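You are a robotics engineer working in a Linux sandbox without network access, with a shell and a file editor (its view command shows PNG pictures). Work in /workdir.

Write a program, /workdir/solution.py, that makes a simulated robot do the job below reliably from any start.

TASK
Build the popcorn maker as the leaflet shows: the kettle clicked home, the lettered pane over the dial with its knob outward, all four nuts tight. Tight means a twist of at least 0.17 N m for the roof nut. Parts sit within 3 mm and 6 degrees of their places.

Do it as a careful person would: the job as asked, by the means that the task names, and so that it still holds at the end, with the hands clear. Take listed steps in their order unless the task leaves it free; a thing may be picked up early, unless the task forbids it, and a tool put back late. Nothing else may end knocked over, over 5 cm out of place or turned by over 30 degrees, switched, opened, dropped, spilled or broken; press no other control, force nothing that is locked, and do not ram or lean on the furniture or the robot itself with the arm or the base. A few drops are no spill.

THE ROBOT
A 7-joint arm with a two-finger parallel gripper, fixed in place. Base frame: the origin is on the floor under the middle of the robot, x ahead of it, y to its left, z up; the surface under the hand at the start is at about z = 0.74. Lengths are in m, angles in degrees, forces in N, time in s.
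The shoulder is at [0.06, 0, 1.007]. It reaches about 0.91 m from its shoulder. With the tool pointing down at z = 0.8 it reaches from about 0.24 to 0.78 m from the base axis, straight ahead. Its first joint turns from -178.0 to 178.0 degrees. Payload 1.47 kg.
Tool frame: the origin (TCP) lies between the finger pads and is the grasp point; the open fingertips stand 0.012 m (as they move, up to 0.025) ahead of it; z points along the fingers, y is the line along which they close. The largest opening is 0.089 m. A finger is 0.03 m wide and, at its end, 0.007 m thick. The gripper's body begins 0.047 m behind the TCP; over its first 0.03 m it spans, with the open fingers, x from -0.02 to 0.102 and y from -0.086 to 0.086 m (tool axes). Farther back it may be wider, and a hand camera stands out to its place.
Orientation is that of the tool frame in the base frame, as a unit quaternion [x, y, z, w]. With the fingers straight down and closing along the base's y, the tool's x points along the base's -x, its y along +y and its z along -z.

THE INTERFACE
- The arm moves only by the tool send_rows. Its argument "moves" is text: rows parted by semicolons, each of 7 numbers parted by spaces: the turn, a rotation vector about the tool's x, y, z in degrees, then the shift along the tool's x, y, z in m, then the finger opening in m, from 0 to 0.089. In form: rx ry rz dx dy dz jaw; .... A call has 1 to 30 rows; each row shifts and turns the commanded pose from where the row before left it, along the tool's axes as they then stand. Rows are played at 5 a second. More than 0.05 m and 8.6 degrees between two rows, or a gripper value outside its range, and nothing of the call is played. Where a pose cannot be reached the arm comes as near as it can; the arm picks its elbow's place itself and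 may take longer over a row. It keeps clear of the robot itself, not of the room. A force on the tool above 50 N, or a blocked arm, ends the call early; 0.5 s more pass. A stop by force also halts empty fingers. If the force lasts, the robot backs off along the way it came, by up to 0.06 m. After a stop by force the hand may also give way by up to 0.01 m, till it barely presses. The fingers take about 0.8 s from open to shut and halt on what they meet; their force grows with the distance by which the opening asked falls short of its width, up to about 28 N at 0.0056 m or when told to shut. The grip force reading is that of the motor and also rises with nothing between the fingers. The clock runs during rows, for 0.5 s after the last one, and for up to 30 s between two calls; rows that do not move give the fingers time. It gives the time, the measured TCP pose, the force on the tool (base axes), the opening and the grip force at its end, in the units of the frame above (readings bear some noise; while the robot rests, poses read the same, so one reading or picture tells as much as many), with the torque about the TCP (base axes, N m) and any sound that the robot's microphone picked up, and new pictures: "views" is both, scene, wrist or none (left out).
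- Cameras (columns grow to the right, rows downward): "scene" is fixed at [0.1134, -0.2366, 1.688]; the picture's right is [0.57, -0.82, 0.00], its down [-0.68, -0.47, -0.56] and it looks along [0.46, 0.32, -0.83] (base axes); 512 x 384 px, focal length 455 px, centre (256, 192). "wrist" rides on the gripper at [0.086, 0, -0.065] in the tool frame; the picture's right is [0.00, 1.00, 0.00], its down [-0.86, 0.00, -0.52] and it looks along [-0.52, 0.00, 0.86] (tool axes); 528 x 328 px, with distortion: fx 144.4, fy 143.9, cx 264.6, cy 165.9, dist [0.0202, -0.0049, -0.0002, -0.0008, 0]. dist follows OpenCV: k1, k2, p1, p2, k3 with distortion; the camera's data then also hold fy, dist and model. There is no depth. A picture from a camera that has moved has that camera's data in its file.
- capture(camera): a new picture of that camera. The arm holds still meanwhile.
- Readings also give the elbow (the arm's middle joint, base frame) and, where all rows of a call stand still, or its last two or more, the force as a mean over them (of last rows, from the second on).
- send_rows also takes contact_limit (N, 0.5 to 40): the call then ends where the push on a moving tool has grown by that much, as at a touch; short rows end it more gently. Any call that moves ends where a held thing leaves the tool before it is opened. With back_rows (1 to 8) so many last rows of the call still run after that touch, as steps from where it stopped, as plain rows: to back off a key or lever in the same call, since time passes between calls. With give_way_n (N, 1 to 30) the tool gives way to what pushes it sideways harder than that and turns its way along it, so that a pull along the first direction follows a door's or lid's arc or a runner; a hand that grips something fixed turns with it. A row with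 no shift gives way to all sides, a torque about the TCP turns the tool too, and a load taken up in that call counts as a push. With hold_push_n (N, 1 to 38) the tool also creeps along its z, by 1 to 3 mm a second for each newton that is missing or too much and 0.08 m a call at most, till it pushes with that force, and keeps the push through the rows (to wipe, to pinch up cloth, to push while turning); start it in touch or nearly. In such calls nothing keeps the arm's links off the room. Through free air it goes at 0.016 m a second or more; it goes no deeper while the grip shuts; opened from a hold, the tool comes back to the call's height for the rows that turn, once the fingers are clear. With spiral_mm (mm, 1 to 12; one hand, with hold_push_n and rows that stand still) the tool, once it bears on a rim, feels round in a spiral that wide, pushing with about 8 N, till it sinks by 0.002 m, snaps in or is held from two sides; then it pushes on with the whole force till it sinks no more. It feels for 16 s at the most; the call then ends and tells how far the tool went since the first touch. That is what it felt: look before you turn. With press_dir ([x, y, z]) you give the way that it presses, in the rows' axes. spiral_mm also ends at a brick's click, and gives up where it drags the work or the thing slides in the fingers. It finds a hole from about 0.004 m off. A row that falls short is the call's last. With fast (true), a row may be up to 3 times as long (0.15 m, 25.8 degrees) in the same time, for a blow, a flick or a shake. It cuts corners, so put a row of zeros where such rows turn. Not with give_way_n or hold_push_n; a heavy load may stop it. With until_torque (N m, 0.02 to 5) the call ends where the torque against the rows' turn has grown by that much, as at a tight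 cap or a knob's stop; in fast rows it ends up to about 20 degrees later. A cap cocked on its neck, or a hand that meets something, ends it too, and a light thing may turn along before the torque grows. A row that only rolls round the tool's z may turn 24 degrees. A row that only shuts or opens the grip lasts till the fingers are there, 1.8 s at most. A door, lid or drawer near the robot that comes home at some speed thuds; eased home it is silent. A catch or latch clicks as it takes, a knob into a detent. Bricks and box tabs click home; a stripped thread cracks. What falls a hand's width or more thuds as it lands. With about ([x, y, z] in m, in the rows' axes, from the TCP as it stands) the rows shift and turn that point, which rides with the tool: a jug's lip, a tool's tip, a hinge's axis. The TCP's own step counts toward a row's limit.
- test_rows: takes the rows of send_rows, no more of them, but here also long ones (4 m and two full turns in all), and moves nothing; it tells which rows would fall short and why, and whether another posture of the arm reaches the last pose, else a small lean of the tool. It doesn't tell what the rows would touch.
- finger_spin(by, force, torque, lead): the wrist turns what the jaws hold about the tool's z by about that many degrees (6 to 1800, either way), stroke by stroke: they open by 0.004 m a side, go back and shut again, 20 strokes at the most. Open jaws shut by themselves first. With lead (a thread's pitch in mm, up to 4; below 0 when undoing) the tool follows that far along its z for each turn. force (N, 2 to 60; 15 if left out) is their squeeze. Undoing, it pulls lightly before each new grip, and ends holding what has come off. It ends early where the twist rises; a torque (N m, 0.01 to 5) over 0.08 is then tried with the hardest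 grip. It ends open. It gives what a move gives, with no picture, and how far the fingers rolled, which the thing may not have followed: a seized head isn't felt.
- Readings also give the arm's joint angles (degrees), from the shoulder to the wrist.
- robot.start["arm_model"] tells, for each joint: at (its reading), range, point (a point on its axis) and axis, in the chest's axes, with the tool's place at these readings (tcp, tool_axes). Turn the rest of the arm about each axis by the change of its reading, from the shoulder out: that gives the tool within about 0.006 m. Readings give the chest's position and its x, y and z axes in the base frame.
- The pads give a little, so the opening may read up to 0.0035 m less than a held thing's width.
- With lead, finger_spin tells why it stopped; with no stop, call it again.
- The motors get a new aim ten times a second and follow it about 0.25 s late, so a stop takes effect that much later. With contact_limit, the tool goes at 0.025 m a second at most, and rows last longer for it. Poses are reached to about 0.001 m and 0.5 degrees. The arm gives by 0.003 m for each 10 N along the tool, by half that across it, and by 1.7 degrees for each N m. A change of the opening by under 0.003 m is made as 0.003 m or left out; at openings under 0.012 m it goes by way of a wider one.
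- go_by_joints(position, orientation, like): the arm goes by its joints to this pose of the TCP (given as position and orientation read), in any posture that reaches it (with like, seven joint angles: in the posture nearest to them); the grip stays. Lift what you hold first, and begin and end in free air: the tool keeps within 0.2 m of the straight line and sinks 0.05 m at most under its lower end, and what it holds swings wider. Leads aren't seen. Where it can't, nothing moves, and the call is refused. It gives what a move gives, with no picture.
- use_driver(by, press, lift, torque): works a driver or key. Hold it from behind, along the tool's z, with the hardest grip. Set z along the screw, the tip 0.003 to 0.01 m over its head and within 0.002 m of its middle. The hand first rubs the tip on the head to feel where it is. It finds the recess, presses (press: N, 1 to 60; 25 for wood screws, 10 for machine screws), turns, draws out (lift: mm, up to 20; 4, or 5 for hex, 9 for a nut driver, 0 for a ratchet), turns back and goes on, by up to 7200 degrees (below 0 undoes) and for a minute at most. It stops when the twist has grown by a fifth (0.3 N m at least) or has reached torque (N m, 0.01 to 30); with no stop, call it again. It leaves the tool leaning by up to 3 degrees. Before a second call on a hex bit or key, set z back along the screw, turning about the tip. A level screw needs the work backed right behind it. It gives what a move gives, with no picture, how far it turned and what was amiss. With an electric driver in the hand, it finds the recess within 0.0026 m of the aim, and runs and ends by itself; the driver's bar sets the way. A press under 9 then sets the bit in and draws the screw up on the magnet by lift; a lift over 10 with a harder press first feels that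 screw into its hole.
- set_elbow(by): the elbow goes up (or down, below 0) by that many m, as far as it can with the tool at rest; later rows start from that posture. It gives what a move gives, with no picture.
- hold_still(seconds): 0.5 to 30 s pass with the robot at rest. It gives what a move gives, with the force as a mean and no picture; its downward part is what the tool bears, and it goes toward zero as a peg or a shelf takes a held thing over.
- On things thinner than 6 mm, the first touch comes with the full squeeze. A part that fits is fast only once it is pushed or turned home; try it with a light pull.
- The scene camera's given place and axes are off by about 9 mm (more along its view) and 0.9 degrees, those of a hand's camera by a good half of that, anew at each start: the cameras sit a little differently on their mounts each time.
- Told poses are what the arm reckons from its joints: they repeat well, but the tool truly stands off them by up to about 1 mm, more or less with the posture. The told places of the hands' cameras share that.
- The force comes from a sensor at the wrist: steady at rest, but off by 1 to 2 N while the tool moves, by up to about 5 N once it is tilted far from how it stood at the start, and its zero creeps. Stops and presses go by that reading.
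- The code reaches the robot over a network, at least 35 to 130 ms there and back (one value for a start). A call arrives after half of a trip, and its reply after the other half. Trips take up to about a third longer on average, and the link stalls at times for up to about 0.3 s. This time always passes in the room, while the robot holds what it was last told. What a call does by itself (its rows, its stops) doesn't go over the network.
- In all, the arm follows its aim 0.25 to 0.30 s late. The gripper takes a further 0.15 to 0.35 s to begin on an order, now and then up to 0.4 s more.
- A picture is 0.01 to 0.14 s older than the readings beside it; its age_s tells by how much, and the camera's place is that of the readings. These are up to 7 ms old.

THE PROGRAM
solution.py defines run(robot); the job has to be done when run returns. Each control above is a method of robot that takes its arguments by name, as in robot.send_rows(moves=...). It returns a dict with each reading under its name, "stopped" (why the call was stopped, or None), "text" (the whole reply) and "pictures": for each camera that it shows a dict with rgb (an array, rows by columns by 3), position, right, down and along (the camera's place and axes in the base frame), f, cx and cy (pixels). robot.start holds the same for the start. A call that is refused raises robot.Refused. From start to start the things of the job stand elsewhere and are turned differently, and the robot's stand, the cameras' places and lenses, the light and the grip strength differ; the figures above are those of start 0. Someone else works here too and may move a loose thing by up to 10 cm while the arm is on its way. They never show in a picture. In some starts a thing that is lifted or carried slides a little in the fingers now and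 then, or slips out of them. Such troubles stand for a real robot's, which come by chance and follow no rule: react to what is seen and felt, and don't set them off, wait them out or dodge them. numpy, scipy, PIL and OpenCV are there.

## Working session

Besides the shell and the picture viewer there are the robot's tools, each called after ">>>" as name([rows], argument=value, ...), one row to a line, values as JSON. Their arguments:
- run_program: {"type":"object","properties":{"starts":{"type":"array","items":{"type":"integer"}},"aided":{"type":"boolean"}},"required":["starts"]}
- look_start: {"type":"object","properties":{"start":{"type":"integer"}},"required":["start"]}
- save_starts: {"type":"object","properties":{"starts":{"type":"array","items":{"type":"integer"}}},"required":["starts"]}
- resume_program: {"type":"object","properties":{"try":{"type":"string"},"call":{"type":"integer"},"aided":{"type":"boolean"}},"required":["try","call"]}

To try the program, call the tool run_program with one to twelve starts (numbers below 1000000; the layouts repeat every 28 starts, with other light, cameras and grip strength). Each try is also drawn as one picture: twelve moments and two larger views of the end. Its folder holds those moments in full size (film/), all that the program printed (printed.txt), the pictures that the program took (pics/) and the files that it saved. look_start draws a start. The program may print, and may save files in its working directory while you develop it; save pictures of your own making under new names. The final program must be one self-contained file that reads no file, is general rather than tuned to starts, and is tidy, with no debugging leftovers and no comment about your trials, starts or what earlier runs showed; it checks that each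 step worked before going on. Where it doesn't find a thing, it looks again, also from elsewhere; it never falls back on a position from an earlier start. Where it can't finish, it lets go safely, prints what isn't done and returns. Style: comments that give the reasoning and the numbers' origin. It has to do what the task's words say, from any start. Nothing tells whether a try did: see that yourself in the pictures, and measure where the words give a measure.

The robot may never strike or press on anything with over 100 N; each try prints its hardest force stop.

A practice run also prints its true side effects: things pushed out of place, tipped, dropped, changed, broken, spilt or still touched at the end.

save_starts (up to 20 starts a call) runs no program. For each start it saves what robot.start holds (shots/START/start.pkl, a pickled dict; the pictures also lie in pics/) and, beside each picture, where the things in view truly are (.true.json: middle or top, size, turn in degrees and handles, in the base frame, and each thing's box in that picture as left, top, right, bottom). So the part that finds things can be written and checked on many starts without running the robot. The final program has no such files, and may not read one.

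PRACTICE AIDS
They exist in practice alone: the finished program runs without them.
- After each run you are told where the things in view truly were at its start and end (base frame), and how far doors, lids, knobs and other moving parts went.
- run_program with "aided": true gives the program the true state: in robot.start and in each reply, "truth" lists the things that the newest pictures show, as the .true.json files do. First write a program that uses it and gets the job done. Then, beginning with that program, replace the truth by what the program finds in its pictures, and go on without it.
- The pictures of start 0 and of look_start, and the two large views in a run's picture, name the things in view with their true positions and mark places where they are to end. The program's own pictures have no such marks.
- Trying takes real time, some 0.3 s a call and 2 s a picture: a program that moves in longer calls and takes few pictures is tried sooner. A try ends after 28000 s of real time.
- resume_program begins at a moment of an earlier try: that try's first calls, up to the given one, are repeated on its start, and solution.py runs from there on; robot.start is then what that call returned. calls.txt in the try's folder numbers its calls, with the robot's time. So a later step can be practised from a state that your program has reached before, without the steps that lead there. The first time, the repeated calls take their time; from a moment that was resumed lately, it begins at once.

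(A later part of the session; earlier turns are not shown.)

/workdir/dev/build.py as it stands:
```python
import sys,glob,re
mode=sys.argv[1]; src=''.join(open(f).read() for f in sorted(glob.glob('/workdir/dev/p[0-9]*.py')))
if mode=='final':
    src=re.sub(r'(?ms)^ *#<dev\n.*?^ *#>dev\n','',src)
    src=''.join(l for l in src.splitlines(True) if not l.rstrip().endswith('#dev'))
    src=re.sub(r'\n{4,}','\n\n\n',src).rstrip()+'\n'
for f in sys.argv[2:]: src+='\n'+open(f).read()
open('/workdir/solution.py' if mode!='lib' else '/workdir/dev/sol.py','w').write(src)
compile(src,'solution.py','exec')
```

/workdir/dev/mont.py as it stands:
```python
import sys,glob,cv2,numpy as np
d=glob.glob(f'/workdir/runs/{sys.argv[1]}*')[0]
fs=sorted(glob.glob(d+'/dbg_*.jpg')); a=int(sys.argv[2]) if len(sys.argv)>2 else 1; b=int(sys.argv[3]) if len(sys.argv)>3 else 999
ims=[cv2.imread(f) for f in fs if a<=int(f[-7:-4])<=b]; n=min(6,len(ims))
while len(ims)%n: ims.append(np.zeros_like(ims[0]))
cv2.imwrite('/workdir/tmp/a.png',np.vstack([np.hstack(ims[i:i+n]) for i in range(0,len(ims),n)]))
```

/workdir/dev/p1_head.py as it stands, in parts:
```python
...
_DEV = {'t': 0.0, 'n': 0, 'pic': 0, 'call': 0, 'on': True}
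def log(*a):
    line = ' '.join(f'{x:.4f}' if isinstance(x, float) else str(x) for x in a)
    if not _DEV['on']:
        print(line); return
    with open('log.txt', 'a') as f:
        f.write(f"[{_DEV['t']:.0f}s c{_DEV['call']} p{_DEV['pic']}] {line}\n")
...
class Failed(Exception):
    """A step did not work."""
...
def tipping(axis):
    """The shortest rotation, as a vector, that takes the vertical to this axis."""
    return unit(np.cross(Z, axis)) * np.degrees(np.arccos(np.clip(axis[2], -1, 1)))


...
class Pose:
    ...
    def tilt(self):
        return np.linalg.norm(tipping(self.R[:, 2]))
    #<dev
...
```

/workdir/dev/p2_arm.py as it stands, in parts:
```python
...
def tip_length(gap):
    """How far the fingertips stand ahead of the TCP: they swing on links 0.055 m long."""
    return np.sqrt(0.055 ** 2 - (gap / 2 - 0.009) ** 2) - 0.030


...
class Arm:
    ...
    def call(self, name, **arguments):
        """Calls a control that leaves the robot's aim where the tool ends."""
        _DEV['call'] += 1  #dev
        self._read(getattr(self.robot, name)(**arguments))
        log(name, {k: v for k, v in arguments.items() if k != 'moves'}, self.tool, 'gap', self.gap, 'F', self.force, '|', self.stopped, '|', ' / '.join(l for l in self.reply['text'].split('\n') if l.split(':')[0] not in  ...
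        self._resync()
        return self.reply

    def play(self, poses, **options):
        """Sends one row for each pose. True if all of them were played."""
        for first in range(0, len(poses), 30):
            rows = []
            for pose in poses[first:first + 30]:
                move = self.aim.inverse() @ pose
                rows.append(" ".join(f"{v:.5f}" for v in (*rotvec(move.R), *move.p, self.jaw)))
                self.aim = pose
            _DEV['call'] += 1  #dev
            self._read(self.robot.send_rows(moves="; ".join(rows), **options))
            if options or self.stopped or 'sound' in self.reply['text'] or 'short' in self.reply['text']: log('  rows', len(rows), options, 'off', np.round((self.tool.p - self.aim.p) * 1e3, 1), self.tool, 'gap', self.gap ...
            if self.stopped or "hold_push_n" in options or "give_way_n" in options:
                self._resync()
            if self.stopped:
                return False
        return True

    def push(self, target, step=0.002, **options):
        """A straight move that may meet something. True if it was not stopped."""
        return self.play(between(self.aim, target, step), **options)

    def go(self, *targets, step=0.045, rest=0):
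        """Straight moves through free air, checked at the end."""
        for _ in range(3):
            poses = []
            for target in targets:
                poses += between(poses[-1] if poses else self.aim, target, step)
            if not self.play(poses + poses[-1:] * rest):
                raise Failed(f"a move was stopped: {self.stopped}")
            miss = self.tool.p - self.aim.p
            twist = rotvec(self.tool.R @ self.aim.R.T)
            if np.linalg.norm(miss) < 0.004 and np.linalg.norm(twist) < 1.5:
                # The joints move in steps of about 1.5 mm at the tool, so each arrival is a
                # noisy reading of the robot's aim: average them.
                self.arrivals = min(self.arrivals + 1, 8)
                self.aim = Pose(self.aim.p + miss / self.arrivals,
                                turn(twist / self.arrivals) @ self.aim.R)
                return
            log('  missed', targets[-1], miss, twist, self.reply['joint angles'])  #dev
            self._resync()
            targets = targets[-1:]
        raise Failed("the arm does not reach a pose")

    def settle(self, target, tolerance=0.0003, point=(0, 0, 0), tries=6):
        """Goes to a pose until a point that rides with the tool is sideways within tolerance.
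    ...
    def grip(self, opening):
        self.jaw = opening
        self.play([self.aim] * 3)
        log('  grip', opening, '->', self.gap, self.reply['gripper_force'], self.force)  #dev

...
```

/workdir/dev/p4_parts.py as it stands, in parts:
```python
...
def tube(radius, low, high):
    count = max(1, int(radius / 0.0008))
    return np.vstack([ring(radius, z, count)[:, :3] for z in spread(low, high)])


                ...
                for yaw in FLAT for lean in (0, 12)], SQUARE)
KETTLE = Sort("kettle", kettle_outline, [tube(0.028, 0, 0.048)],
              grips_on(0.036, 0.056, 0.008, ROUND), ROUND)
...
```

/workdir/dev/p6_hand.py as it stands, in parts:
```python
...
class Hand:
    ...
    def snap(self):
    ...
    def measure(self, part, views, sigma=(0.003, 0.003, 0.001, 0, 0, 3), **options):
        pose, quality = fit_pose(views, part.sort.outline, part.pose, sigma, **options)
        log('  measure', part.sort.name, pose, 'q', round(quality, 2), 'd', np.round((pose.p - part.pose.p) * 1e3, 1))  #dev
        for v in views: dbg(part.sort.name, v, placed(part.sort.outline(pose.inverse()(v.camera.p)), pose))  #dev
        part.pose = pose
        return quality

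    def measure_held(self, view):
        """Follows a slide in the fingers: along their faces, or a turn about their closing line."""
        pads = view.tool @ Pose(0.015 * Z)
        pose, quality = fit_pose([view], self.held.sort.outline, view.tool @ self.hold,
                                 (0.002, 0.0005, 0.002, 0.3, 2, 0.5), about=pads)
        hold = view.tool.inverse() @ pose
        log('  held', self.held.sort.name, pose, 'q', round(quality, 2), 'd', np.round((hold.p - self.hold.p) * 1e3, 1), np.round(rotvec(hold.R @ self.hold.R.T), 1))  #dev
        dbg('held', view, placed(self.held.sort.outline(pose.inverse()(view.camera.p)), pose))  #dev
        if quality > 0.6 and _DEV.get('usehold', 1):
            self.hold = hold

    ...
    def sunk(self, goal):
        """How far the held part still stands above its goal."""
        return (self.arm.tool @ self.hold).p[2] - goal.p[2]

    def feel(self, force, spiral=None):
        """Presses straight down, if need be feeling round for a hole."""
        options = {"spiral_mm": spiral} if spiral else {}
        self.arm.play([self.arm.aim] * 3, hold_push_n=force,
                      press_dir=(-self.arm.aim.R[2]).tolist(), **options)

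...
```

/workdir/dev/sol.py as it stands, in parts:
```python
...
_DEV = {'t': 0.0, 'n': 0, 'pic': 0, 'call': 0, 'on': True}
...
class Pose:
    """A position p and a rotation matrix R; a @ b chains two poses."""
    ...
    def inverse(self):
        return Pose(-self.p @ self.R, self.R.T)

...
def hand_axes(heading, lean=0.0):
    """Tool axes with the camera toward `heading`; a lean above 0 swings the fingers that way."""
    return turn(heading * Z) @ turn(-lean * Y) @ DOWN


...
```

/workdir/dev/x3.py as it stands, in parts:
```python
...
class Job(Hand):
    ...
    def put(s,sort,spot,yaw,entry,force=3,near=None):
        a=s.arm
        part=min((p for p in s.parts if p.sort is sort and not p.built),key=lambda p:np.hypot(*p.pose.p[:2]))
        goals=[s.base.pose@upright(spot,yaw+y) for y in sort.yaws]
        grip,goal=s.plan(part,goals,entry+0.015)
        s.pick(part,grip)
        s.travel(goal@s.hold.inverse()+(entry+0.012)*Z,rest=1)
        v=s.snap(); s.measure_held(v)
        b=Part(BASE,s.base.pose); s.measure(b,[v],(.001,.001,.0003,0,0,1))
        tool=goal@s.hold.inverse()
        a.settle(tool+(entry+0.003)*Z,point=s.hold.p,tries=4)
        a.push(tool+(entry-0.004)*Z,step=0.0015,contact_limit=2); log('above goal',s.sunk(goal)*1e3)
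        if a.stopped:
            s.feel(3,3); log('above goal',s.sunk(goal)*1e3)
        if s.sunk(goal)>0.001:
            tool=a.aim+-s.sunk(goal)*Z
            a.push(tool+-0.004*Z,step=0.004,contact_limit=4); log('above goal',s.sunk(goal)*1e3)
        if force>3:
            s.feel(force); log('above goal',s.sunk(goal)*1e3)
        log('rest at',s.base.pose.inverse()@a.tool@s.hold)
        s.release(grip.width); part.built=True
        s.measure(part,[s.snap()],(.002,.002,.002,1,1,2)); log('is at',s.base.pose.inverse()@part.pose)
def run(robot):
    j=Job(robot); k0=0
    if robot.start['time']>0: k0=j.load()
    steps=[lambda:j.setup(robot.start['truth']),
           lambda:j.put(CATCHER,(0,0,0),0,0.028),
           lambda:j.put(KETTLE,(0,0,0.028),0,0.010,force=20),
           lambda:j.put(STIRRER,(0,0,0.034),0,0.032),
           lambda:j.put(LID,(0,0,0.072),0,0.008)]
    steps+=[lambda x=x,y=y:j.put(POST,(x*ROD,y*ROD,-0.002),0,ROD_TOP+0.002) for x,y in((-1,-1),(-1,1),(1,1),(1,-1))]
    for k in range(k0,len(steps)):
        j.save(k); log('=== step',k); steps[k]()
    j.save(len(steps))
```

```bash
cd /workdir && cut -c1-330 runs/010_start8/log.txt
```

```text
[0s c0 p0] === step 0
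[4s c1 p0] go_by_joints {'position': [0.45, 0.05, 1.06], 'orientation': [1.0, 0.0, 0.0, 0.0], 'like': [6.34019174590991, 5.0, 0.0, 100.0, 0.0, 70.0, 7.305759533310827]} <0.4498 0.0498 1.0600 yaw -0.0 tilt 179.7> gap 0.0888 F [ 0.3 -0.1  0.5] | None | ft_torque: [0.02, 0.04, 0.0]
[19s c11 p5] cal <0.6677 0.0392 0.7988 yaw -179.9 tilt 0.0> [ 0.0066  0.0066  0.0069 -0.0858 -0.5433  0.4182] 0.9571
[27s c14 p5]   grip 0 -> 0.0401 27.4000 [0.5 0.9 0.3]
[33s c18 p5]   grip 0.0550 -> 0.0547 0.1000 [0.2 0.3 0.2]
[35s c20 p6]   measure base <0.6221 0.0386 0.7988 yaw -180.0 tilt 0.0> q 0.9600 d [-0.6 -0.6  0. ]
[35s c20 p6] === step 1
[35s c20 p6] plan catcher <0.6780 0.2100 0.7480 yaw -90.0 tilt 0.0> 15.7600 (<0.6930 0.2585 0.7805 yaw 0.0 tilt 0.0>, <0.6371 0.0871 0.8313 yaw 0.0 tilt 0.0>)
[38s c22 p7]   measure catcher <0.6777 0.2095 0.7482 yaw -90.1 tilt 0.0> q 1.0000 d [-0.3 -0.5  0.2]
[40s c24 p7]   rows 5 {'contact_limit': 4} off [0.1 0.2 0.1] <0.6928 0.2582 0.7808 yaw -0.1 tilt 179.9> gap 0.0187 F [0.  0.2 0.9] | None | ft_torque: [-0.02, 0.01, 0.0] / joints allow a turn about the tool's z of: [170.0, -220.0]
[41s c25 p7]   settle 0 [0.17 0.28 0.  ]
[43s c26 p7]   grip 0 -> 0.0029 24.6000 [0.1 0.3 0.7]
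[44s c28 p8]   held catcher <0.6776 0.2092 0.7681 yaw -90.0 tilt 0.3> q 1.0000 d [ 0.2  0.2 -0. ] [-0.1  0.4 -0.1]
[48s c30 p9]   held catcher <0.6218 0.0381 0.8383 yaw -89.7 tilt 0.2> q 0.5400 d [-0.2  0.2  0.6] [-0.   0.2 -0.2]
[48s c30 p9]   measure base <0.6223 0.0384 0.7986 yaw -179.9 tilt 0.0> q 0.6600 d [ 0.2 -0.2 -0.2]
[50s c33 p9]   settle 2 [ 0.16 -0.22  0.  ]
[52s c34 p9]   rows 6 {'contact_limit': 2} off [ 0.3  0.2 -0.3] <0.6377 0.0874 0.8553 yaw -0.1 tilt 179.7> gap 0.0029 F [-0.3  0.2 -0.1] | None | ft_torque: [-0.01, -0.05, 0.0] / joints allow a turn about the tool's z of: [200.0, -210.0]
[52s c34 p9] above goal 23.7055
[54s c35 p9]   rows 7 {'contact_limit': 4} off [0.5 0.2 3. ] <0.6379 0.0874 0.8309 yaw -0.1 tilt 179.8> gap 0.0029 F [-0.3  0.2  0.9] | stopped in row 7: the force on the tool changed by as much as was asked; the commanded pose now lies on the row's line, as far along as the tool got | ft_torque: [-0.04, -0.08, 0.0] / joints all
[54s c35 p9] above goal -0.7249
[54s c35 p9] rest at <-0.0006 -0.0002 -0.0007 yaw 90.0 tilt 0.2>
[56s c36 p9]   grip 0.0110 -> 0.0108 0.0000 [-0.2  0.3  0.2]
[57s c38 p10]   measure catcher <0.6223 0.0385 0.7980 yaw -90.5 tilt 0.3> q 0.4400 d [-0.4 -0.3 -0.1]
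[57s c38 p10] is at <-0.0002 0.0001 -0.0008 yaw 89.4 tilt 0.3>
[57s c38 p10] === step 2
[57s c38 p10] plan kettle <0.7370 -0.1360 0.7480 yaw 151.0 tilt 0.0> 1.0000 (<0.7345 -0.1346 0.7973 yaw -29.0 tilt 168.0>, <0.6193 0.0386 0.8762 yaw 0.0 tilt 168.0>)
[61s c40 p11]   measure kettle <0.7368 -0.1367 0.7488 yaw 151.0 tilt 0.0> q 0.6500 d [-0.2 -0.7  0.8]
[64s c42 p11]   rows 6 {'contact_limit': 4} off [-0.6 -0.5 -1. ] <0.7337 -0.1358 0.7971 yaw -29.4 tilt 168.1> gap 0.0715 F [ 0.  -0.1  0.2] | None | ft_torque: [0.01, 0.0, 0.0] / joints allow a turn about the tool's z of: [180.0, -220.0]
[65s c44 p11]   settle 1 [0.07 0.38 0.  ]
[67s c45 p11]   grip 0 -> 0.0559 27.1000 [-0.3 -0.2  2.8]
[69s c47 p12]   held kettle <0.7358 -0.1369 0.7671 yaw 151.0 tilt 1.1> q 0.7000 d [-1.   0.2  1. ] [-0.1  1.  -0. ]
[72s c49 p13]   held kettle <0.6217 0.0391 0.8481 yaw 179.9 tilt 0.2> q 0.6200 d [0.1 0.  0.4] [-0.   0.1 -0. ]
[72s c49 p13]   measure base <0.6222 0.0383 0.7986 yaw -179.7 tilt 0.0> q 0.8100 d [ 0.1 -0.3 -0.3]
[75s c53 p13]   settle 3 [-0.33  0.04 -0.  ]
[77s c54 p13]   rows 5 {'contact_limit': 2} off [ 0.   0.2 -0.7] <0.6209 0.0390 0.8839 yaw 0.1 tilt 169.3> gap 0.0559 F [ 0.1  0.1 -0.3] | None | ft_torque: [-0.01, 0.04, 0.0] / joints allow a turn about the tool's z of: [180.0, -190.0]
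[77s c54 p13] above goal 5.3253
[78s c55 p13]   rows 3 {'contact_limit': 4} off [0.  0.1 3.3] <0.6209 0.0389 0.8785 yaw 0.1 tilt 169.2> gap 0.0559 F [-0.1 -0.2  0.7] | stopped in row 3: the force on the tool changed by as much as was asked; the commanded pose now lies on the row's line, as far along as the tool got | ft_torque: [0.02, 0.03, 0.01] / joints allo
[78s c55 p13] above goal -0.0722
[80s c56 p13]   rows 3 {'hold_push_n': 20, 'press_dir': [-0.18708841358321354, -0.00018783977267390918, 0.9823430613686527]} off [ 2.   0.  -2.4] <0.6229 0.0389 0.8761 yaw 0.1 tilt 168.6> gap 0.0559 F [-4.4 -0.9 14.4] | None | mean force: [-4.47, -0.68, 10.94] / ft_torque: [0.02, 0.09, 0.01] / joints allow a turn about the tool'
[80s c56 p13] above goal -2.4561
[80s c56 p13] rest at <-0.0026 -0.0000 0.0255 yaw 0.3 tilt 0.6>
[82s c57 p13]   grip 0.0640 -> 0.0643 0.1000 [0.1 0.  0.3]
[84s c58 p13]   missed <0.6229 0.0389 0.9061 yaw 0.1 tilt 168.6> [-0.0018  0.0001 -0.0105] [ 0.1247  0.5814 -0.1028] [2.8, 14.9, 1.5, 113.7, -1.6, 40.7, 5.3]
[85s c60 p14]   measure kettle <0.6234 0.0391 0.8237 yaw -179.6 tilt 0.2> q 0.4000 d [-1.4  0.4 -0.7]
[85s c60 p14] is at <-0.0012 -0.0004 0.0249 yaw 0.3 tilt 0.2>
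[85s c60 p14] === step 3
[85s c60 p14] plan stirrer <0.4960 -0.1500 0.7480 yaw -123.0 tilt 0.0> 3.9900 (<0.4923 -0.1488 0.7935 yaw -18.0 tilt 168.0>, <0.6182 0.0386 0.8784 yaw 0.0 tilt 168.0>)
[88s c62 p15]   measure stirrer <0.4959 -0.1502 0.7478 yaw -123.0 tilt 0.0> q 0.7500 d [-0.1 -0.2 -0.2]
[91s c64 p15]   rows 6 {'contact_limit': 4} off [-0.1 -0.   0.2] <0.4921 -0.1490 0.7936 yaw -18.0 tilt 167.9> gap 0.0305 F [0.1 0.1 0.5] | None | ft_torque: [-0.01, 0.03, 0.0] / joints allow a turn about the tool's z of: [220.0, -220.0]
[92s c65 p15]   settle 0 [-0.28 -0.05  0.  ]
[93s c66 p15]   grip 0 -> 0.0137 27.5000 [0.2 0.1 0.9]
[94s c68 p16]   held stirrer <0.4957 -0.1501 0.7676 yaw -123.0 tilt 0.9> q 0.3500 d [ 0.3 -0.1 -0.3] [0.  0.9 0. ]
[98s c70 p17]   held stirrer <0.6231 0.0385 0.8776 yaw -104.9 tilt 1.2> q 0.5800 d [ 0.9 -0.1 -0.6] [0.  1.2 0. ]
[98s c70 p17]   measure base <0.6223 0.0383 0.7988 yaw -179.8 tilt 0.0> q 0.9300 d [ 0.2 -0.3 -0.1]
[101s c74 p17]   settle 3 [0.41 0.48 0.  ]
[103s c75 p17]   rows 5 {'contact_limit': 2} off [ 0.4 -0.1 -0.1] <0.6184 0.0386 0.9065 yaw -0.0 tilt 167.8> gap 0.0137 F [ 0.3 -0.2  0.1] | None | ft_torque: [0.02, 0.01, 0.01] / joints allow a turn about the tool's z of: [180.0, -190.0]
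[103s c75 p17] above goal 27.9083
[105s c76 p17]   rows 8 {'contact_limit': 4} off [ 1.  -0.2 10.2] <0.6190 0.0385 0.8849 yaw -0.0 tilt 167.9> gap 0.0132 F [0.  0.  1.3] | stopped in row 8: the force on the tool changed by as much as was asked; the commanded pose now lies on the row's line, as far along as the tool got | ft_torque: [0.0, 0.02, 0.0] / joints allo
[105s c76 p17] above goal 6.3001
[105s c76 p17] rest at <-0.0009 0.0000 0.0403 yaw 75.0 tilt 0.2>
[106s c77 p17]   grip 0.0220 -> 0.0211 0.1000 [ 0.  -0.1  0.5]
[108s c79 p18]   measure stirrer <0.6222 0.0388 0.8398 yaw -104.9 tilt 0.2> q 0.3100 d [-0.8  0.1  0.6]
[108s c79 p18] is at <-0.0001 -0.0001 0.0409 yaw 75.0 tilt 0.2>
[108s c79 p18] === step 4
[108s c79 p18] plan lid <0.6180 -0.1250 0.7480 yaw -90.0 tilt 0.0> 1.0000 (<0.6136 -0.1238 0.7875 yaw -15.0 tilt 168.0>, <0.6176 0.0386 0.9103 yaw 0.0 tilt 168.0>)
[110s c81 p19]   measure lid <0.6177 -0.1257 0.7482 yaw -90.0 tilt 0.0> q 0.3400 d [-0.3 -0.7  0.2]
[111s c82 p19]   missed <0.6133 -0.1245 0.8127 yaw -15.0 tilt 168.0> [ 0.0017 -0.0003  0.0072] [-0.0762 -0.3768 -0.1333] [-7.2, 22.9, -5.5, 117.1, 3.1, 27.7, 0.5]
[112s c83 p19]   missed <0.6133 -0.1245 0.8127 yaw -15.0 tilt 168.0> [ 0.0017 -0.0003  0.0069] [-0.2503 -0.826  -0.1539] [-7.1, 22.9, -5.5, 117.5, 3.1, 27.0, 0.5]
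[113s c84 p19]   missed <0.6133 -0.1245 0.8127 yaw -15.0 tilt 168.0> [ 0.0023 -0.0006  0.0064] [-0.0375 -0.4971  0.445 ] [-7.6, 23.2, -5.1, 116.9, 3.4, 27.6, -0.4]
```

```bash
cd /workdir && python3 - <<'EOF'
s=open('dev/p1_head.py').read()
s=s.replace("return np.linalg.norm(tipping(self.R[:, 2]))","return np.degrees(np.arccos(np.clip(self.R[2, 2], -1, 1)))")
open('dev/p1_head.py','w').write(s)
s=open('dev/p4_parts.py').read()
s=s.replace("[tube(0.028, 0, 0.048)],","[tube(0.028, 0, 0.048), tube(0.025, 0.02, 0.048)],")
open('dev/p4_parts.py','w').write(s)
s=open('dev/p2_arm.py').read()
s=s.replace("'chest axes', 'stopped')))","'chest axes', 'stopped') and not l.startswith(('joints allow','stopped in'))))").replace("'|', self.stopped, '|'","'|', self.stopped and self.stopped[:90], '|'")
s=s.replace("if options or self.stopped or 'sound' in self.reply['text'] or 'short' in self.reply['text']:","if 'hold_push_n' in options or 'give_way_n' in options or self.stopped or set(self.reply) - _KEYS:")
open('dev/p2_arm.py','w').write(s)
s=open('dev/p1_head.py').read()
s=s.replace("def log(*a):","_KEYS = {'time','position','orientation','ft_force','ft_torque','finger_gap','gripper_force','joint angles','elbow','chest position','chest axes','stopped','text','pictures','truth','taken','mean force',\"joints allow a turn about the tool's z of\"}\ndef log(*a):")
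open('dev/p1_head.py','w').write(s)
s=open('dev/x3.py').read()
s=s.replace("            s.feel(force); log('above goal',s.sunk(goal)*1e3)\n","            for f in (10,15,20,25,30,35): s.feel(f); log('above goal',s.sunk(goal)*1e3)\n            a.push(a.aim+0.003*Z,step=0.001); log('pull',s.sunk(goal)*1e3,a.force); a.push(a.aim+0.003*Z,step=0.001); log('pull',s.sunk(goal)*1e3,a.force); a.push(a.aim+0.003*Z,step=0.001); log('pull',s.sunk(goal)*1e3,a.force);a.push(a.aim+0.003*Z,step=0.001); log('pull',s.sunk(goal)*1e3,a.force); s.snap(); raise Failed('x')\n")
open('dev/x3.py','w').write(s)
EOF
python3 dev/build.py dev dev/x3.py; ls runs/010_start8/ck*; python3 dev/mont.py 010
```

```text
runs/010_start8/ck_00_c0.pkl
runs/010_start8/ck_01_c20.pkl
runs/010_start8/ck_02_c38.pkl
runs/010_start8/ck_03_c60.pkl
runs/010_start8/ck_04_c79.pkl
```

View /workdir/tmp/a.png

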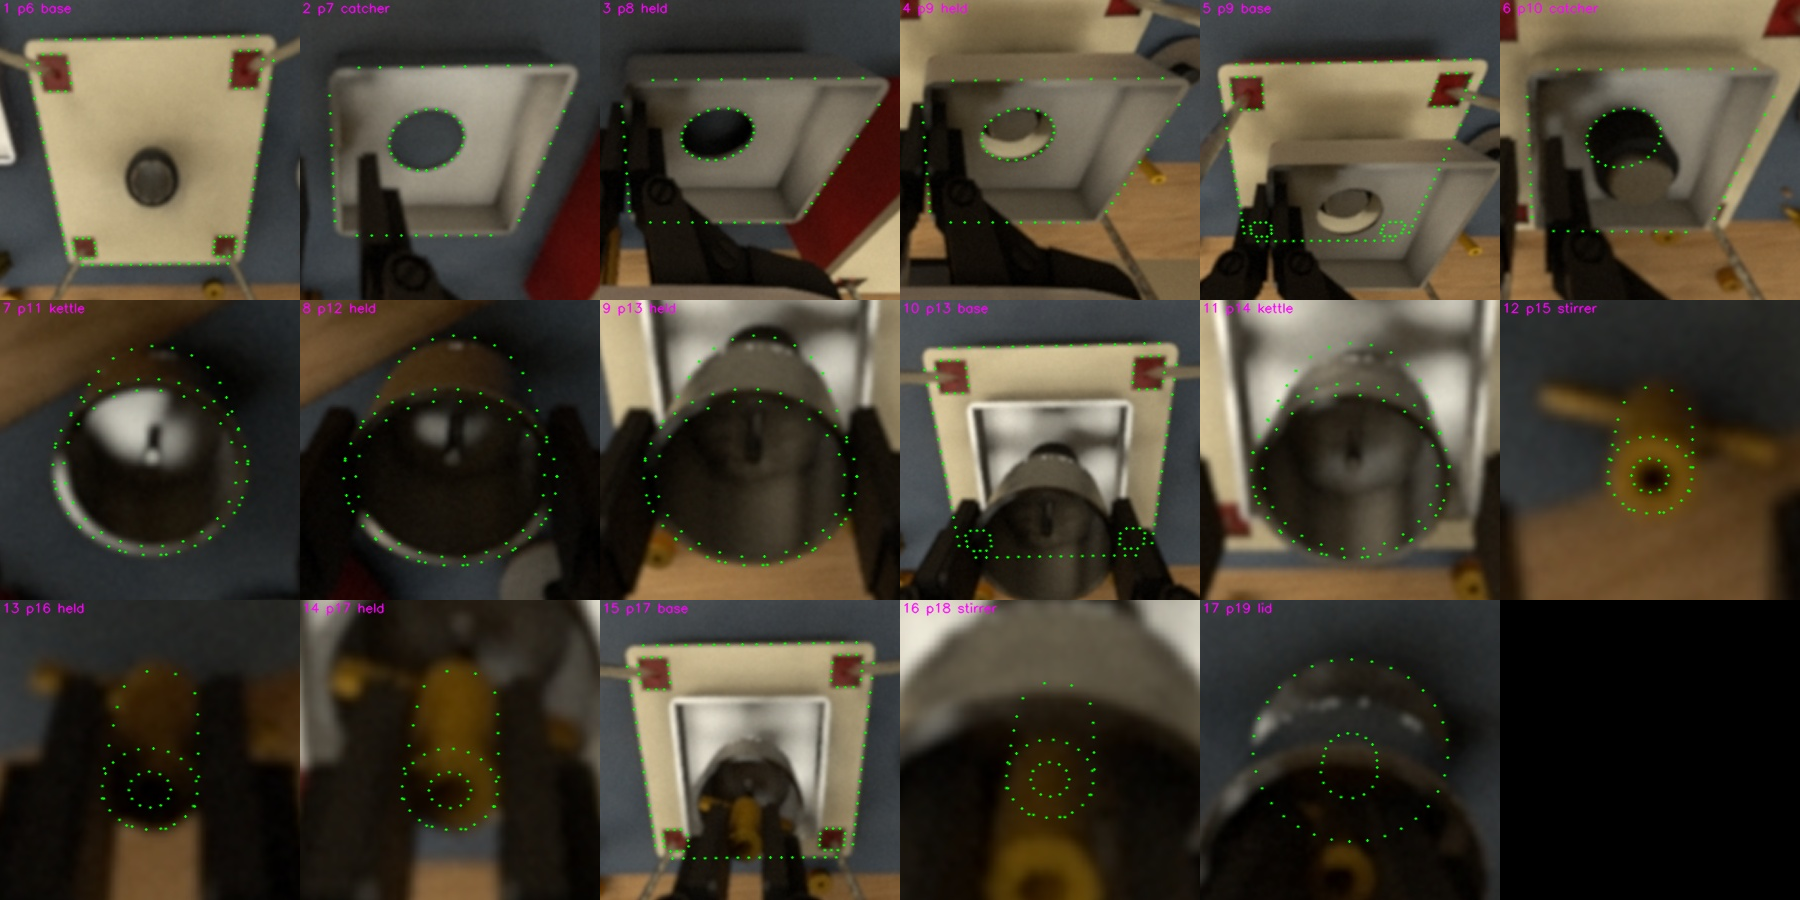

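>>> resume_program(try="010_start8", call=38)

```text
start 8: the program crashed; ended at 88 s after 25 calls; force stops 0; side effects: popper kettle is still touched; picture: runs/011_start8/film.png
truly, at the start (base frame, m): popcorn maker base middle [0.664, 0.04, 0.839], turned -90.0 degrees; popcorn catcher middle [0.678, 0.21, 0.76], turned -90.0 degrees; kernel stirrer middle [0.496, -0.15, 0.764], turned -123.0 degrees; kettle lid middle [0.618, -0.125, 0.759], turned -90.0 degrees; corner post middle [0.523, 0.425, 0.81], turned -90.0 degrees; corner post middle [0.523, 0.355, 0.81], turned -90.0 degrees; corner post middle [0.523, 0.285, 0.81], turned -90.0 degrees; corner post middle [0.523, 0.215, 0.81], turned -90.0 degrees; side pane middle [0.726, -0.28, 0.807], turned -90.0 degrees; side pane middle [0.661, -0.28, 0.807], turned -90.0 degrees; side pane middle [0.596, -0.28, 0.807], turned -90.0 degrees; hatch pane middle [0.525, -0.28, 0.807], turned -90.0 degrees; popcorn maker roof middle [0.666, 0.392, 0.767], turned 170.0 degrees; popping kettle middle [0.737, -0.136, 0.772], turned 151.0 degrees; roof nut middle [0.484, -0.028, 0.757], turned -44.0 degrees; roof nut middle [0.444, 0.128, 0.749], turned -139.0 degrees
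truly, at the end (base frame, m): popcorn maker base middle [0.619, 0.039, 0.839], turned -90.0 degrees; popcorn catcher middle [0.623, 0.039, 0.81], turned -90.0 degrees; kernel stirrer middle [0.496, -0.15, 0.764], turned -123.0 degrees; kettle lid middle [0.618, -0.125, 0.759], turned -90.0 degrees; corner post middle [0.523, 0.425, 0.81], turned -90.0 degrees; corner post middle [0.523, 0.355, 0.81], turned -90.0 degrees; corner post middle [0.523, 0.285, 0.81], turned -90.0 degrees; corner post middle [0.523, 0.215, 0.81], turned -90.0 degrees; side pane middle [0.726, -0.28, 0.807], turned -90.0 degrees; side pane middle [0.661, -0.28, 0.807], turned -90.0 degrees; side pane middle [0.596, -0.28, 0.807], turned -90.0 degrees; hatch pane middle [0.524, -0.28, 0.807], turned -90.0 degrees; popcorn maker roof middle [0.666, 0.392, 0.767], turned 170.0 degrees; popping kettle middle [0.623, 0.039, 0.85], turned -180.0 degrees; roof nut middle [0.484, -0.028, 0.757], turned -44.0 degrees; roof nut middle [0.444, 0.128, 0.749], turned -139.0 degrees
Traceback (most recent call last):
  File "solution.py", line 905, in run
    j.save(k); log('=== step',k); steps[k]()
                                  ~~~~~~~~^^
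  File "solution.py", line 900, in <lambda>
    lambda:j.put(KETTLE,(0,0,0.028),0,0.010,force=20),
           ~~~~~^^^^^^^^^^^^^^^^^^^^^^^^^^^^^^^^^^^^^
  File "solution.py", line 891, in put
    a.push(a.aim+0.003*Z,step=0.001); log('pull',s.sunk(goal)*1e3,a.force); a.push(a.aim+0.003*Z,step=0.001); log('pull',s.sunk(goal)*1e3,a.force); a.push(a.aim+0.003*Z,step=0.001); log('pull',s.sunk(goal)*1e3,a.force);a.push(a.aim+0.003*Z,step=0.001); log('pull',s.sunk(goal)*1e3,a.force); s.snap(); raise Failed('x')
                                                                                                                                                                                                                                                                                                             ^^^^^^^^^^^^^^^^^
<run_path>.Failed: x
```

```bash
cd /workdir && cut -c1-300 runs/011_start8/log.txt | sed 's/press_dir[^}]*//'; ls runs/005_start2/pics | head -50 | tr '\n' ' '; ls tmp
```

```text
[57s c38 p0] === step 2
[57s c38 p0] plan kettle <0.7370 -0.1360 0.7480 yaw 151.0 tilt 0.0> 0.3500 (<0.7370 -0.1360 0.7976 yaw -29.0 tilt 180.0>, <0.6221 0.0386 0.8764 yaw 0.0 tilt 180.0>)
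[61s c40 p1]   measure kettle <0.7367 -0.1367 0.7486 yaw 151.0 tilt 0.0> q 0.8100 d [-0.3 -0.7  0.6]
[65s c43 p1]   settle 0 [0.13 0.13 0.  ]
[66s c44 p1]   grip 0 -> 0.0559 27.6000 [-0.7 -0.3  0.4]
[68s c46 p2]   held kettle <0.7354 -0.1366 0.7678 yaw 151.0 tilt 0.4> q 0.5700 d [-1.8  0.1  1.1] [ 0.  -0.3 -0. ]
[71s c48 p3]   held kettle <0.6229 0.0381 0.8472 yaw -179.8 tilt 2.0> q 0.5300 d [0.7 0.2 0.9] [ 0.1  1.9 -0. ]
[71s c48 p3]   measure base <0.6223 0.0382 0.7985 yaw -179.9 tilt 0.0> q 0.8200 d [ 0.2 -0.4 -0.3]
[73s c50 p3]   settle 1 [0.18 0.08 0.  ]
[75s c51 p3] above goal 4.9655
[76s c52 p3]   rows 3 {'contact_limit': 4} off [0.2 0.3 4.3] <0.6226 0.0389 0.8770 yaw 0.2 tilt 179.9> gap 0.0559 F [0.4 0.2 0.8] | stopped in row 3: the force on the tool changed by as much as was asked; the commanded pos | ft_torque: [-0.02, 0.02, 0.0]
[76s c52 p3] above goal 1.3652
[77s c53 p3]   rows 3 {'hold_push_n': 10, '} off [ 0.6 -0.4 -0.1] <0.6232 0.0385 0.8769 yaw 0.2 tilt 179.6> gap 0.0559 F [-1.1  0.6  8.6] | None | mean force: [-0.93, 0.43, 6.41] / ft_torque: [-0.01, 0.11, 0.0]
[77s c53 p3] above goal 1.2654
[78s c54 p3]   rows 3 {'hold_push_n': 15, '} off [ 0.5  0.2 -0.3] <0.6237 0.0387 0.8766 yaw 0.2 tilt 179.5> gap 0.0559 F [-4.1 -0.5 14.4] | None | mean force: [-3.16, -0.19, 12.56] / ft_torque: [-0.01, 0.12, 0.0]
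[78s c54 p3] above goal 0.9656
[79s c55 p3]   rows 3 {'hold_push_n': 20, '} off [ 0.6  0.1 -2.7] <0.6243 0.0388 0.8739 yaw 0.2 tilt 179.3> gap 0.0559 F [-3.6  0.3 14.9] | None | mean force: [-3.9, 0.12, 15.35] / ft_torque: [-0.01, 0.09, 0.0]
[79s c55 p3] above goal -1.7330
[80s c56 p3]   rows 3 {'hold_push_n': 25, '} off [ 0.6 -0.1 -6.5] <0.6249 0.0387 0.8674 yaw 0.2 tilt 179.3> gap 0.0559 F [-2.9 -0.5 16.1] | None | mean force: [-3.56, 0.09, 16.32] / ft_torque: [-0.03, 0.09, 0.01] / heard: sn
[80s c56 p3] above goal -8.2331
[82s c57 p3]   rows 3 {'hold_push_n': 30, '} off [ 1.3  0.2 -9.2] <0.6262 0.0389 0.8582 yaw 0.2 tilt 179.1> gap 0.0559 F [-3.   0.2 18.5] | None | mean force: [-2.47, 0.35, 17.66] / ft_torque: [0.0, 0.14, 0.01]
[82s c57 p3] above goal -17.4309
[83s c58 p3]   rows 3 {'hold_push_n': 35, '} off [ 0.7 -0.2 -8.3] <0.6269 0.0387 0.8499 yaw 0.2 tilt 178.8> gap 0.0559 F [-2.3 -0.2 22.5] | None | mean force: [-2.74, 0.12, 22.49] / ft_torque: [0.0, 0.19, 0.0]
[83s c58 p3] above goal -25.7281
[84s c59 p3] pull -25.8282 [ 0.9  0.6 18.2]
[86s c60 p3] pull -25.8282 [ 4.8  0.9 11.6]
[87s c61 p3] pull -25.8282 [7.8 1.1 6.7]
[88s c62 p3] pull -25.7297 [10.7  1.4  1.7]
000_scene.json 000_scene.png 000_wrist.json 000_wrist.png 006_wrist.json 006_wrist.png 011_wrist.json 011_wrist.png 016_wrist.json 016_wrist.png 021_wrist.json 021_wrist.png 029_wrist.json 029_wrist.png 034_wrist.json 034_wrist.png 038_wrist.json 038_wrist.png 043_wrist.json 043_wrist.png 047_wrist.json 047_wrist.png 052_wrist.json 052_wrist.png 056_wrist.json 056_wrist.png 061_wrist.json 061_wrist.png 065_wrist.json 065_wrist.png 070_wrist.json 070_wrist.png 075_wrist.json 075_wrist.png 079_wrist.json 079_wrist.png 084_wrist.json 084_wrist.png 089_wrist.json 089_wrist.png 094_wrist.json 094_wrist.png 099_wrist.json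 099_wrist.png 104_wrist.json 104_wrist.png 108_wrist.json 108_wrist.png 113_wrist.json 113_wrist.png a.png
b.png
m0.png
m1.png
m2.png
mount2.npy
q.py
tab.py
```

```bash
cd /workdir && grep -o "heard.*" runs/011_start8/log.txt; python3 - <<'EOF'
s=open('dev/x3.py').read()
a=s.index("        if force>3:"); b=s.index("        log('rest at'")
s=s[:a]+s[b:]
s=s.replace("        s.measure(part,[s.snap()],(.002,.002,.002,1,1,2)); log('is at',s.base.pose.inverse()@part.pose)\n","""        s.measure(part,[s.snap()],(.002,.002,.002,1,1,2)); log('is at',s.base.pose.inverse()@part.pose)
        part.pose=goal
        if force>3:
            a.grip(0.046); t=Pose(goal.p+(0.048+tip_length(0.046))*Z,a.aim.R)
            a.settle(t+0.008*Z,0.0005,tries=3); a.push(t+-0.003*Z,contact_limit=3); log('touch',(a.tool.p-t.p)*1e3)
            for f in (10,14,18,22,26,30):
                s.feel(f); log('press',(a.tool.p-t.p)*1e3,a.reply.get('heard'))
                if a.reply.get('heard'): break
            a.go(t+0.03*Z,step=0.01)
""")
s=s.replace("(0,0,0.034),0,0.032","(0,0,0.0403),0,0.026")
open('dev/x3.py','w').write(s)
s=open('dev/p6_hand.py').read()
s=s.replace("if quality > 0.6 and _DEV.get('usehold', 1):","if quality > 0.9:")
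open('dev/p6_hand.py','w').write(s)
EOF
python3 dev/build.py dev dev/x3.py; cat > dev/lg.sh <<'EOF'
#!/bin/bash
# lg.sh RUN [from-pattern] [width]
f=$(ls -d /workdir/runs/$1*|head -1)/log.txt
sed -n "/${2:-.}/,\$p" $f | sed "s/, 'press_dir[^}]*//; s/| ft_torque[^/]*//; s/\/ ft_torque[^/]*//; s/stopped in row [0-9]*: //; s/the force on the tool changed by as much.*pos/CONTACT/; s/; the commanded[^|]*//; s/ | None//" | cut -c1-${3:-230}
EOF
chmod +x dev/lg.sh
```

```text
heard: snap
```

>>> resume_program(try="010_start8", call=38)

```text
start 8: the program crashed; ended at 103 s after 25 calls; force stops 0; side effects: none; picture: runs/012_start8/film.png
truly, at the start (base frame, m): popcorn maker base middle [0.664, 0.04, 0.839], turned -90.0 degrees; popcorn catcher middle [0.678, 0.21, 0.76], turned -90.0 degrees; kernel stirrer middle [0.496, -0.15, 0.764], turned -123.0 degrees; kettle lid middle [0.618, -0.125, 0.759], turned -90.0 degrees; corner post middle [0.523, 0.425, 0.81], turned -90.0 degrees; corner post middle [0.523, 0.355, 0.81], turned -90.0 degrees; corner post middle [0.523, 0.285, 0.81], turned -90.0 degrees; corner post middle [0.523, 0.215, 0.81], turned -90.0 degrees; side pane middle [0.726, -0.28, 0.807], turned -90.0 degrees; side pane middle [0.661, -0.28, 0.807], turned -90.0 degrees; side pane middle [0.596, -0.28, 0.807], turned -90.0 degrees; hatch pane middle [0.525, -0.28, 0.807], turned -90.0 degrees; popcorn maker roof middle [0.666, 0.392, 0.767], turned 170.0 degrees; popping kettle middle [0.737, -0.136, 0.772], turned 151.0 degrees; roof nut middle [0.484, -0.028, 0.757], turned -44.0 degrees; roof nut middle [0.444, 0.128, 0.749], turned -139.0 degrees
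truly, at the end (base frame, m): popcorn maker base middle [0.619, 0.039, 0.839], turned -90.0 degrees; popcorn catcher middle [0.623, 0.04, 0.81], turned -90.0 degrees; kernel stirrer middle [0.496, -0.15, 0.764], turned -123.0 degrees; kettle lid middle [0.618, -0.125, 0.759], turned -90.0 degrees; corner post middle [0.523, 0.425, 0.81], turned -90.0 degrees; corner post middle [0.523, 0.355, 0.81], turned -90.0 degrees; corner post middle [0.523, 0.285, 0.81], turned -90.0 degrees; corner post middle [0.523, 0.215, 0.81], turned -90.0 degrees; side pane middle [0.725, -0.28, 0.807], turned -90.0 degrees; side pane middle [0.66, -0.28, 0.807], turned -90.0 degrees; side pane middle [0.595, -0.28, 0.807], turned -90.0 degrees; hatch pane middle [0.524, -0.28, 0.807], turned -90.0 degrees; popcorn maker roof middle [0.666, 0.392, 0.767], turned 170.0 degrees; popping kettle middle [0.623, 0.039, 0.85], turned 179.0 degrees; roof nut middle [0.484, -0.028, 0.757], turned -44.0 degrees; roof nut middle [0.444, 0.128, 0.749], turned -139.0 degrees
Traceback (most recent call last):
  File "solution.py", line 910, in run
    j.save(k); log('=== step',k); steps[k]()
                                  ~~~~~~~~^^
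  File "solution.py", line 905, in <lambda>
    lambda:j.put(KETTLE,(0,0,0.028),0,0.010,force=20),
           ~~~~~^^^^^^^^^^^^^^^^^^^^^^^^^^^^^^^^^^^^^
  File "solution.py", line 899, in put
    a.go(t+0.03*Z,step=0.01)
    ~~~~^^^^^^^^^^^^^^^^^^^^
  File "solution.py", line 258, in go
    raise Failed(f"a move was stopped: {self.stopped}")
<run_path>.Failed: a move was stopped: stopped in row 3: the held thing left the tool; the commanded pose is now the measured one
```

```bash
cd /workdir && dev/lg.sh 012 'above goal'; tail -3 runs/012_start8/calls.txt
```

```text
[75s c51 p3] above goal 6.8990
[88s c52 p3]   rows 3 {'hold_push_n': 3} off [ 2.1  1.  -5.4] <0.6241 0.0398 0.8782 yaw -0.9 tilt 178.8> gap 0.0559 F [-0.3 -0.4  1.9] | it sank and bears again, or is held from two sides| mean force: [0.01, 0.54, 2.28] / the tool
[88s c52 p3] above goal 1.5144
[90s c53 p3]   rows 2 {'contact_limit': 4} off [ 0.1 -0.1  5.5] <0.6242 0.0397 0.8782 yaw -0.9 tilt 178.8> gap 0.0559 F [-0.2 -0.1  1.1] | CONTACT 
[90s c53 p3] above goal 1.5133
[90s c53 p3] rest at <-0.0009 -0.0006 0.0295 yaw -1.0 tilt 1.1>
[91s c54 p3]   grip 0.0640 -> 0.0643 0.0000 [0.2 0.1 0.5]
[92s c56 p4]   measure kettle <0.6211 0.0388 0.8259 yaw 179.0 tilt 0.2> q 0.7300 d [-2.  -0.4 -2.5]
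[92s c56 p4] is at <0.0011 -0.0002 0.0270 yaw -1.0 tilt 0.2>
[94s c57 p4]   grip 0.0460 -> 0.0463 0.1000 [0.2 0.3 0.1]
[95s c58 p4]   settle 0 [ 0.36  0.16 -0.  ]
[97s c59 p4]   rows 6 {'contact_limit': 3} off [0.7 0.5 4.2] <0.6228 0.0391 0.8992 yaw -0.9 tilt 178.8> gap 0.0463 F [-0.1  0.   1.1] | CONTACT 
[97s c59 p4] touch [0.6564 0.4628 1.1766]
[98s c60 p4]   rows 3 {'hold_push_n': 10} off [ 0.2 -0.4 -0.6] <0.6230 0.0387 0.8986 yaw -0.8 tilt 179.2> gap 0.0468 F [-2.6  0.1  8.9] | mean force: [-1.97, 0.18, 6.85] 
[98s c60 p4] press [0.8564 0.0628 0.5766] None
[100s c61 p4]   rows 3 {'hold_push_n': 14} off [1.5 1.6 1.1] <0.6245 0.0403 0.8997 yaw -0.7 tilt 179.3> gap 0.0379 F [-4.   1.3 14.8] | mean force: [-3.25, 0.41, 13.18] 
[100s c61 p4] press [2.3564 1.6628 1.6766] None
[102s c62 p4]   rows 3 {'hold_push_n': 18} off [-0.6 -0.3 -2.4] <0.6239 0.0400 0.8973 yaw -0.8 tilt 179.5> gap 0.0449 F [-2.6  0.9 13. ] | mean force: [-4.88, 1.27, 15.66] / heard: snap
[102s c62 p4] press [ 1.7564  1.3628 -0.7234] snap
[103s c63 p4]   rows 4 {} off [ -1.2  -1.1 -22.1] <0.6209 0.0375 0.9059 yaw -0.9 tilt 178.5> gap 0.0463 F [0.2 0.1 0.3] | the held thing left the tool
61 99.6 s send_rows
62 101.8 s send_rows
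63 103.0 s send_rows
```

View /workdir/runs/012_start8/film.png

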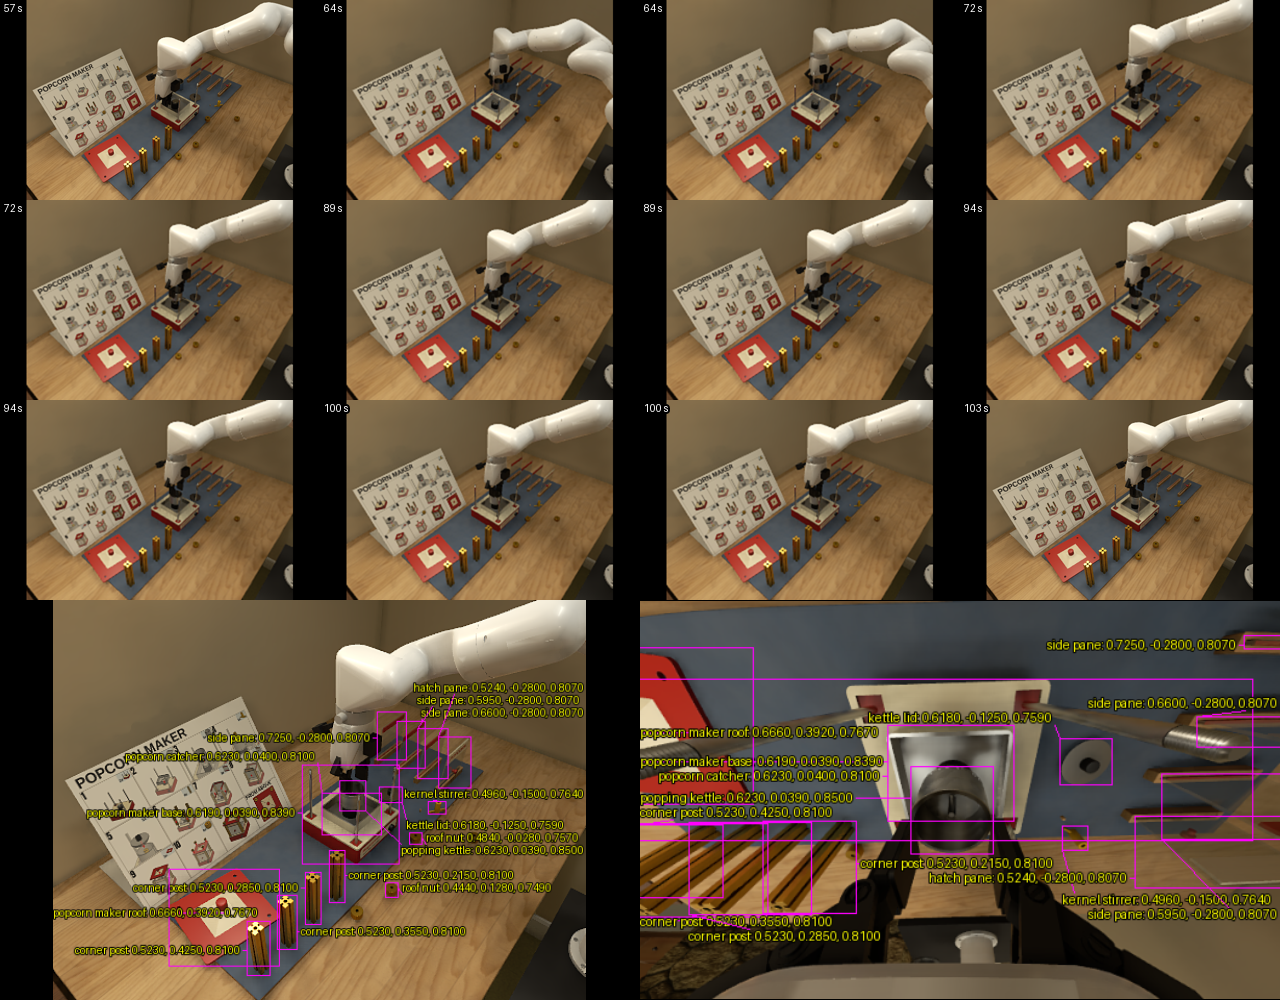

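```bash
cd /workdir && python3 - <<'EOF'
s=open('dev/x3.py').read()
s=s.replace("a.grip(0.046); t=Pose(goal.p+(0.048+tip_length(0.046))*Z,a.aim.R)","a.grip(0); R=hand_axes(a.aim.yaw); t=Pose(goal.p+(0.036+tip_length(0))*Z+0.003*R[:,1],R)")
s=s.replace("for f in (10,14,18,22,26,30):","for f in (12,17,22,27):")
open('dev/x3.py','w').write(s)
s=open('dev/p2_arm.py').read()
s=s.replace('''            if not self.play(poses + poses[-1:] * rest):
                raise Failed(f"a move was stopped: {self.stopped}")
''','''            if not self.play(poses + poses[-1:] * rest):
                if "left the tool" in self.stopped and self.jaw > 0:
                    continue  # open fingers have only come off something that they touched
                raise Failed(f"a move was stopped: {self.stopped}")
''')
open('dev/p2_arm.py','w').write(s)
EOF
python3 dev/build.py dev dev/x3.py
```

```text
(no output)
```

>>> resume_program(try="010_start8", call=38)

```text
start 8: the program ran to its end; ended at 244 s after 146 calls; force stops 0; side effects: none; picture: runs/013_start8/film.png
truly, at the start (base frame, m): popcorn maker base middle [0.664, 0.04, 0.839], turned -90.0 degrees; popcorn catcher middle [0.678, 0.21, 0.76], turned -90.0 degrees; kernel stirrer middle [0.496, -0.15, 0.764], turned -123.0 degrees; kettle lid middle [0.618, -0.125, 0.759], turned -90.0 degrees; corner post middle [0.523, 0.425, 0.81], turned -90.0 degrees; corner post middle [0.523, 0.355, 0.81], turned -90.0 degrees; corner post middle [0.523, 0.285, 0.81], turned -90.0 degrees; corner post middle [0.523, 0.215, 0.81], turned -90.0 degrees; side pane middle [0.726, -0.28, 0.807], turned -90.0 degrees; side pane middle [0.661, -0.28, 0.807], turned -90.0 degrees; side pane middle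 [0.596, -0.28, 0.807], turned -90.0 degrees; hatch pane middle [0.525, -0.28, 0.807], turned -90.0 degrees; popcorn maker roof middle [0.666, 0.392, 0.767], turned 170.0 degrees; popping kettle middle [0.737, -0.136, 0.772], turned 151.0 degrees; roof nut middle [0.484, -0.028, 0.757], turned -44.0 degrees; roof nut middle [0.444, 0.128, 0.749], turned -139.0 degrees
truly, at the end (base frame, m): popcorn maker base middle [0.619, 0.04, 0.839], turned -90.0 degrees; popcorn catcher middle [0.623, 0.04, 0.81], turned -90.0 degrees; kettle lid middle [0.622, 0.04, 0.88], turned -75.0 degrees; corner post middle [0.558, 0.105, 0.856], turned -89.0 degrees; corner post middle [0.558, -0.026, 0.856], turned -90.0 degrees; corner post middle [0.688, -0.026, 0.856], turned -93.0 degrees; corner post middle [0.688, 0.105, 0.86], turned -95.0 degrees; side pane middle [0.725, -0.28, 0.807], turned -90.0 degrees; side pane middle [0.66, -0.28, 0.807], turned -90.0 degrees; side pane middle [0.595, -0.28, 0.807], turned -90.0 degrees; hatch pane middle [0.523, -0.28, 0.807], turned -90.0 degrees; popcorn maker roof middle [0.666, 0.392, 0.767], turned 170.0 degrees; popping kettle middle [0.623, 0.04, 0.85], turned -180.0 degrees; roof nut middle [0.484, -0.028, 0.757], turned -44.0 degrees; roof nut middle [0.444, 0.128, 0.749], turned -139.0 degrees; roof nut middle [0.384, -0.125, 0.749], turned -15.0 degrees
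```

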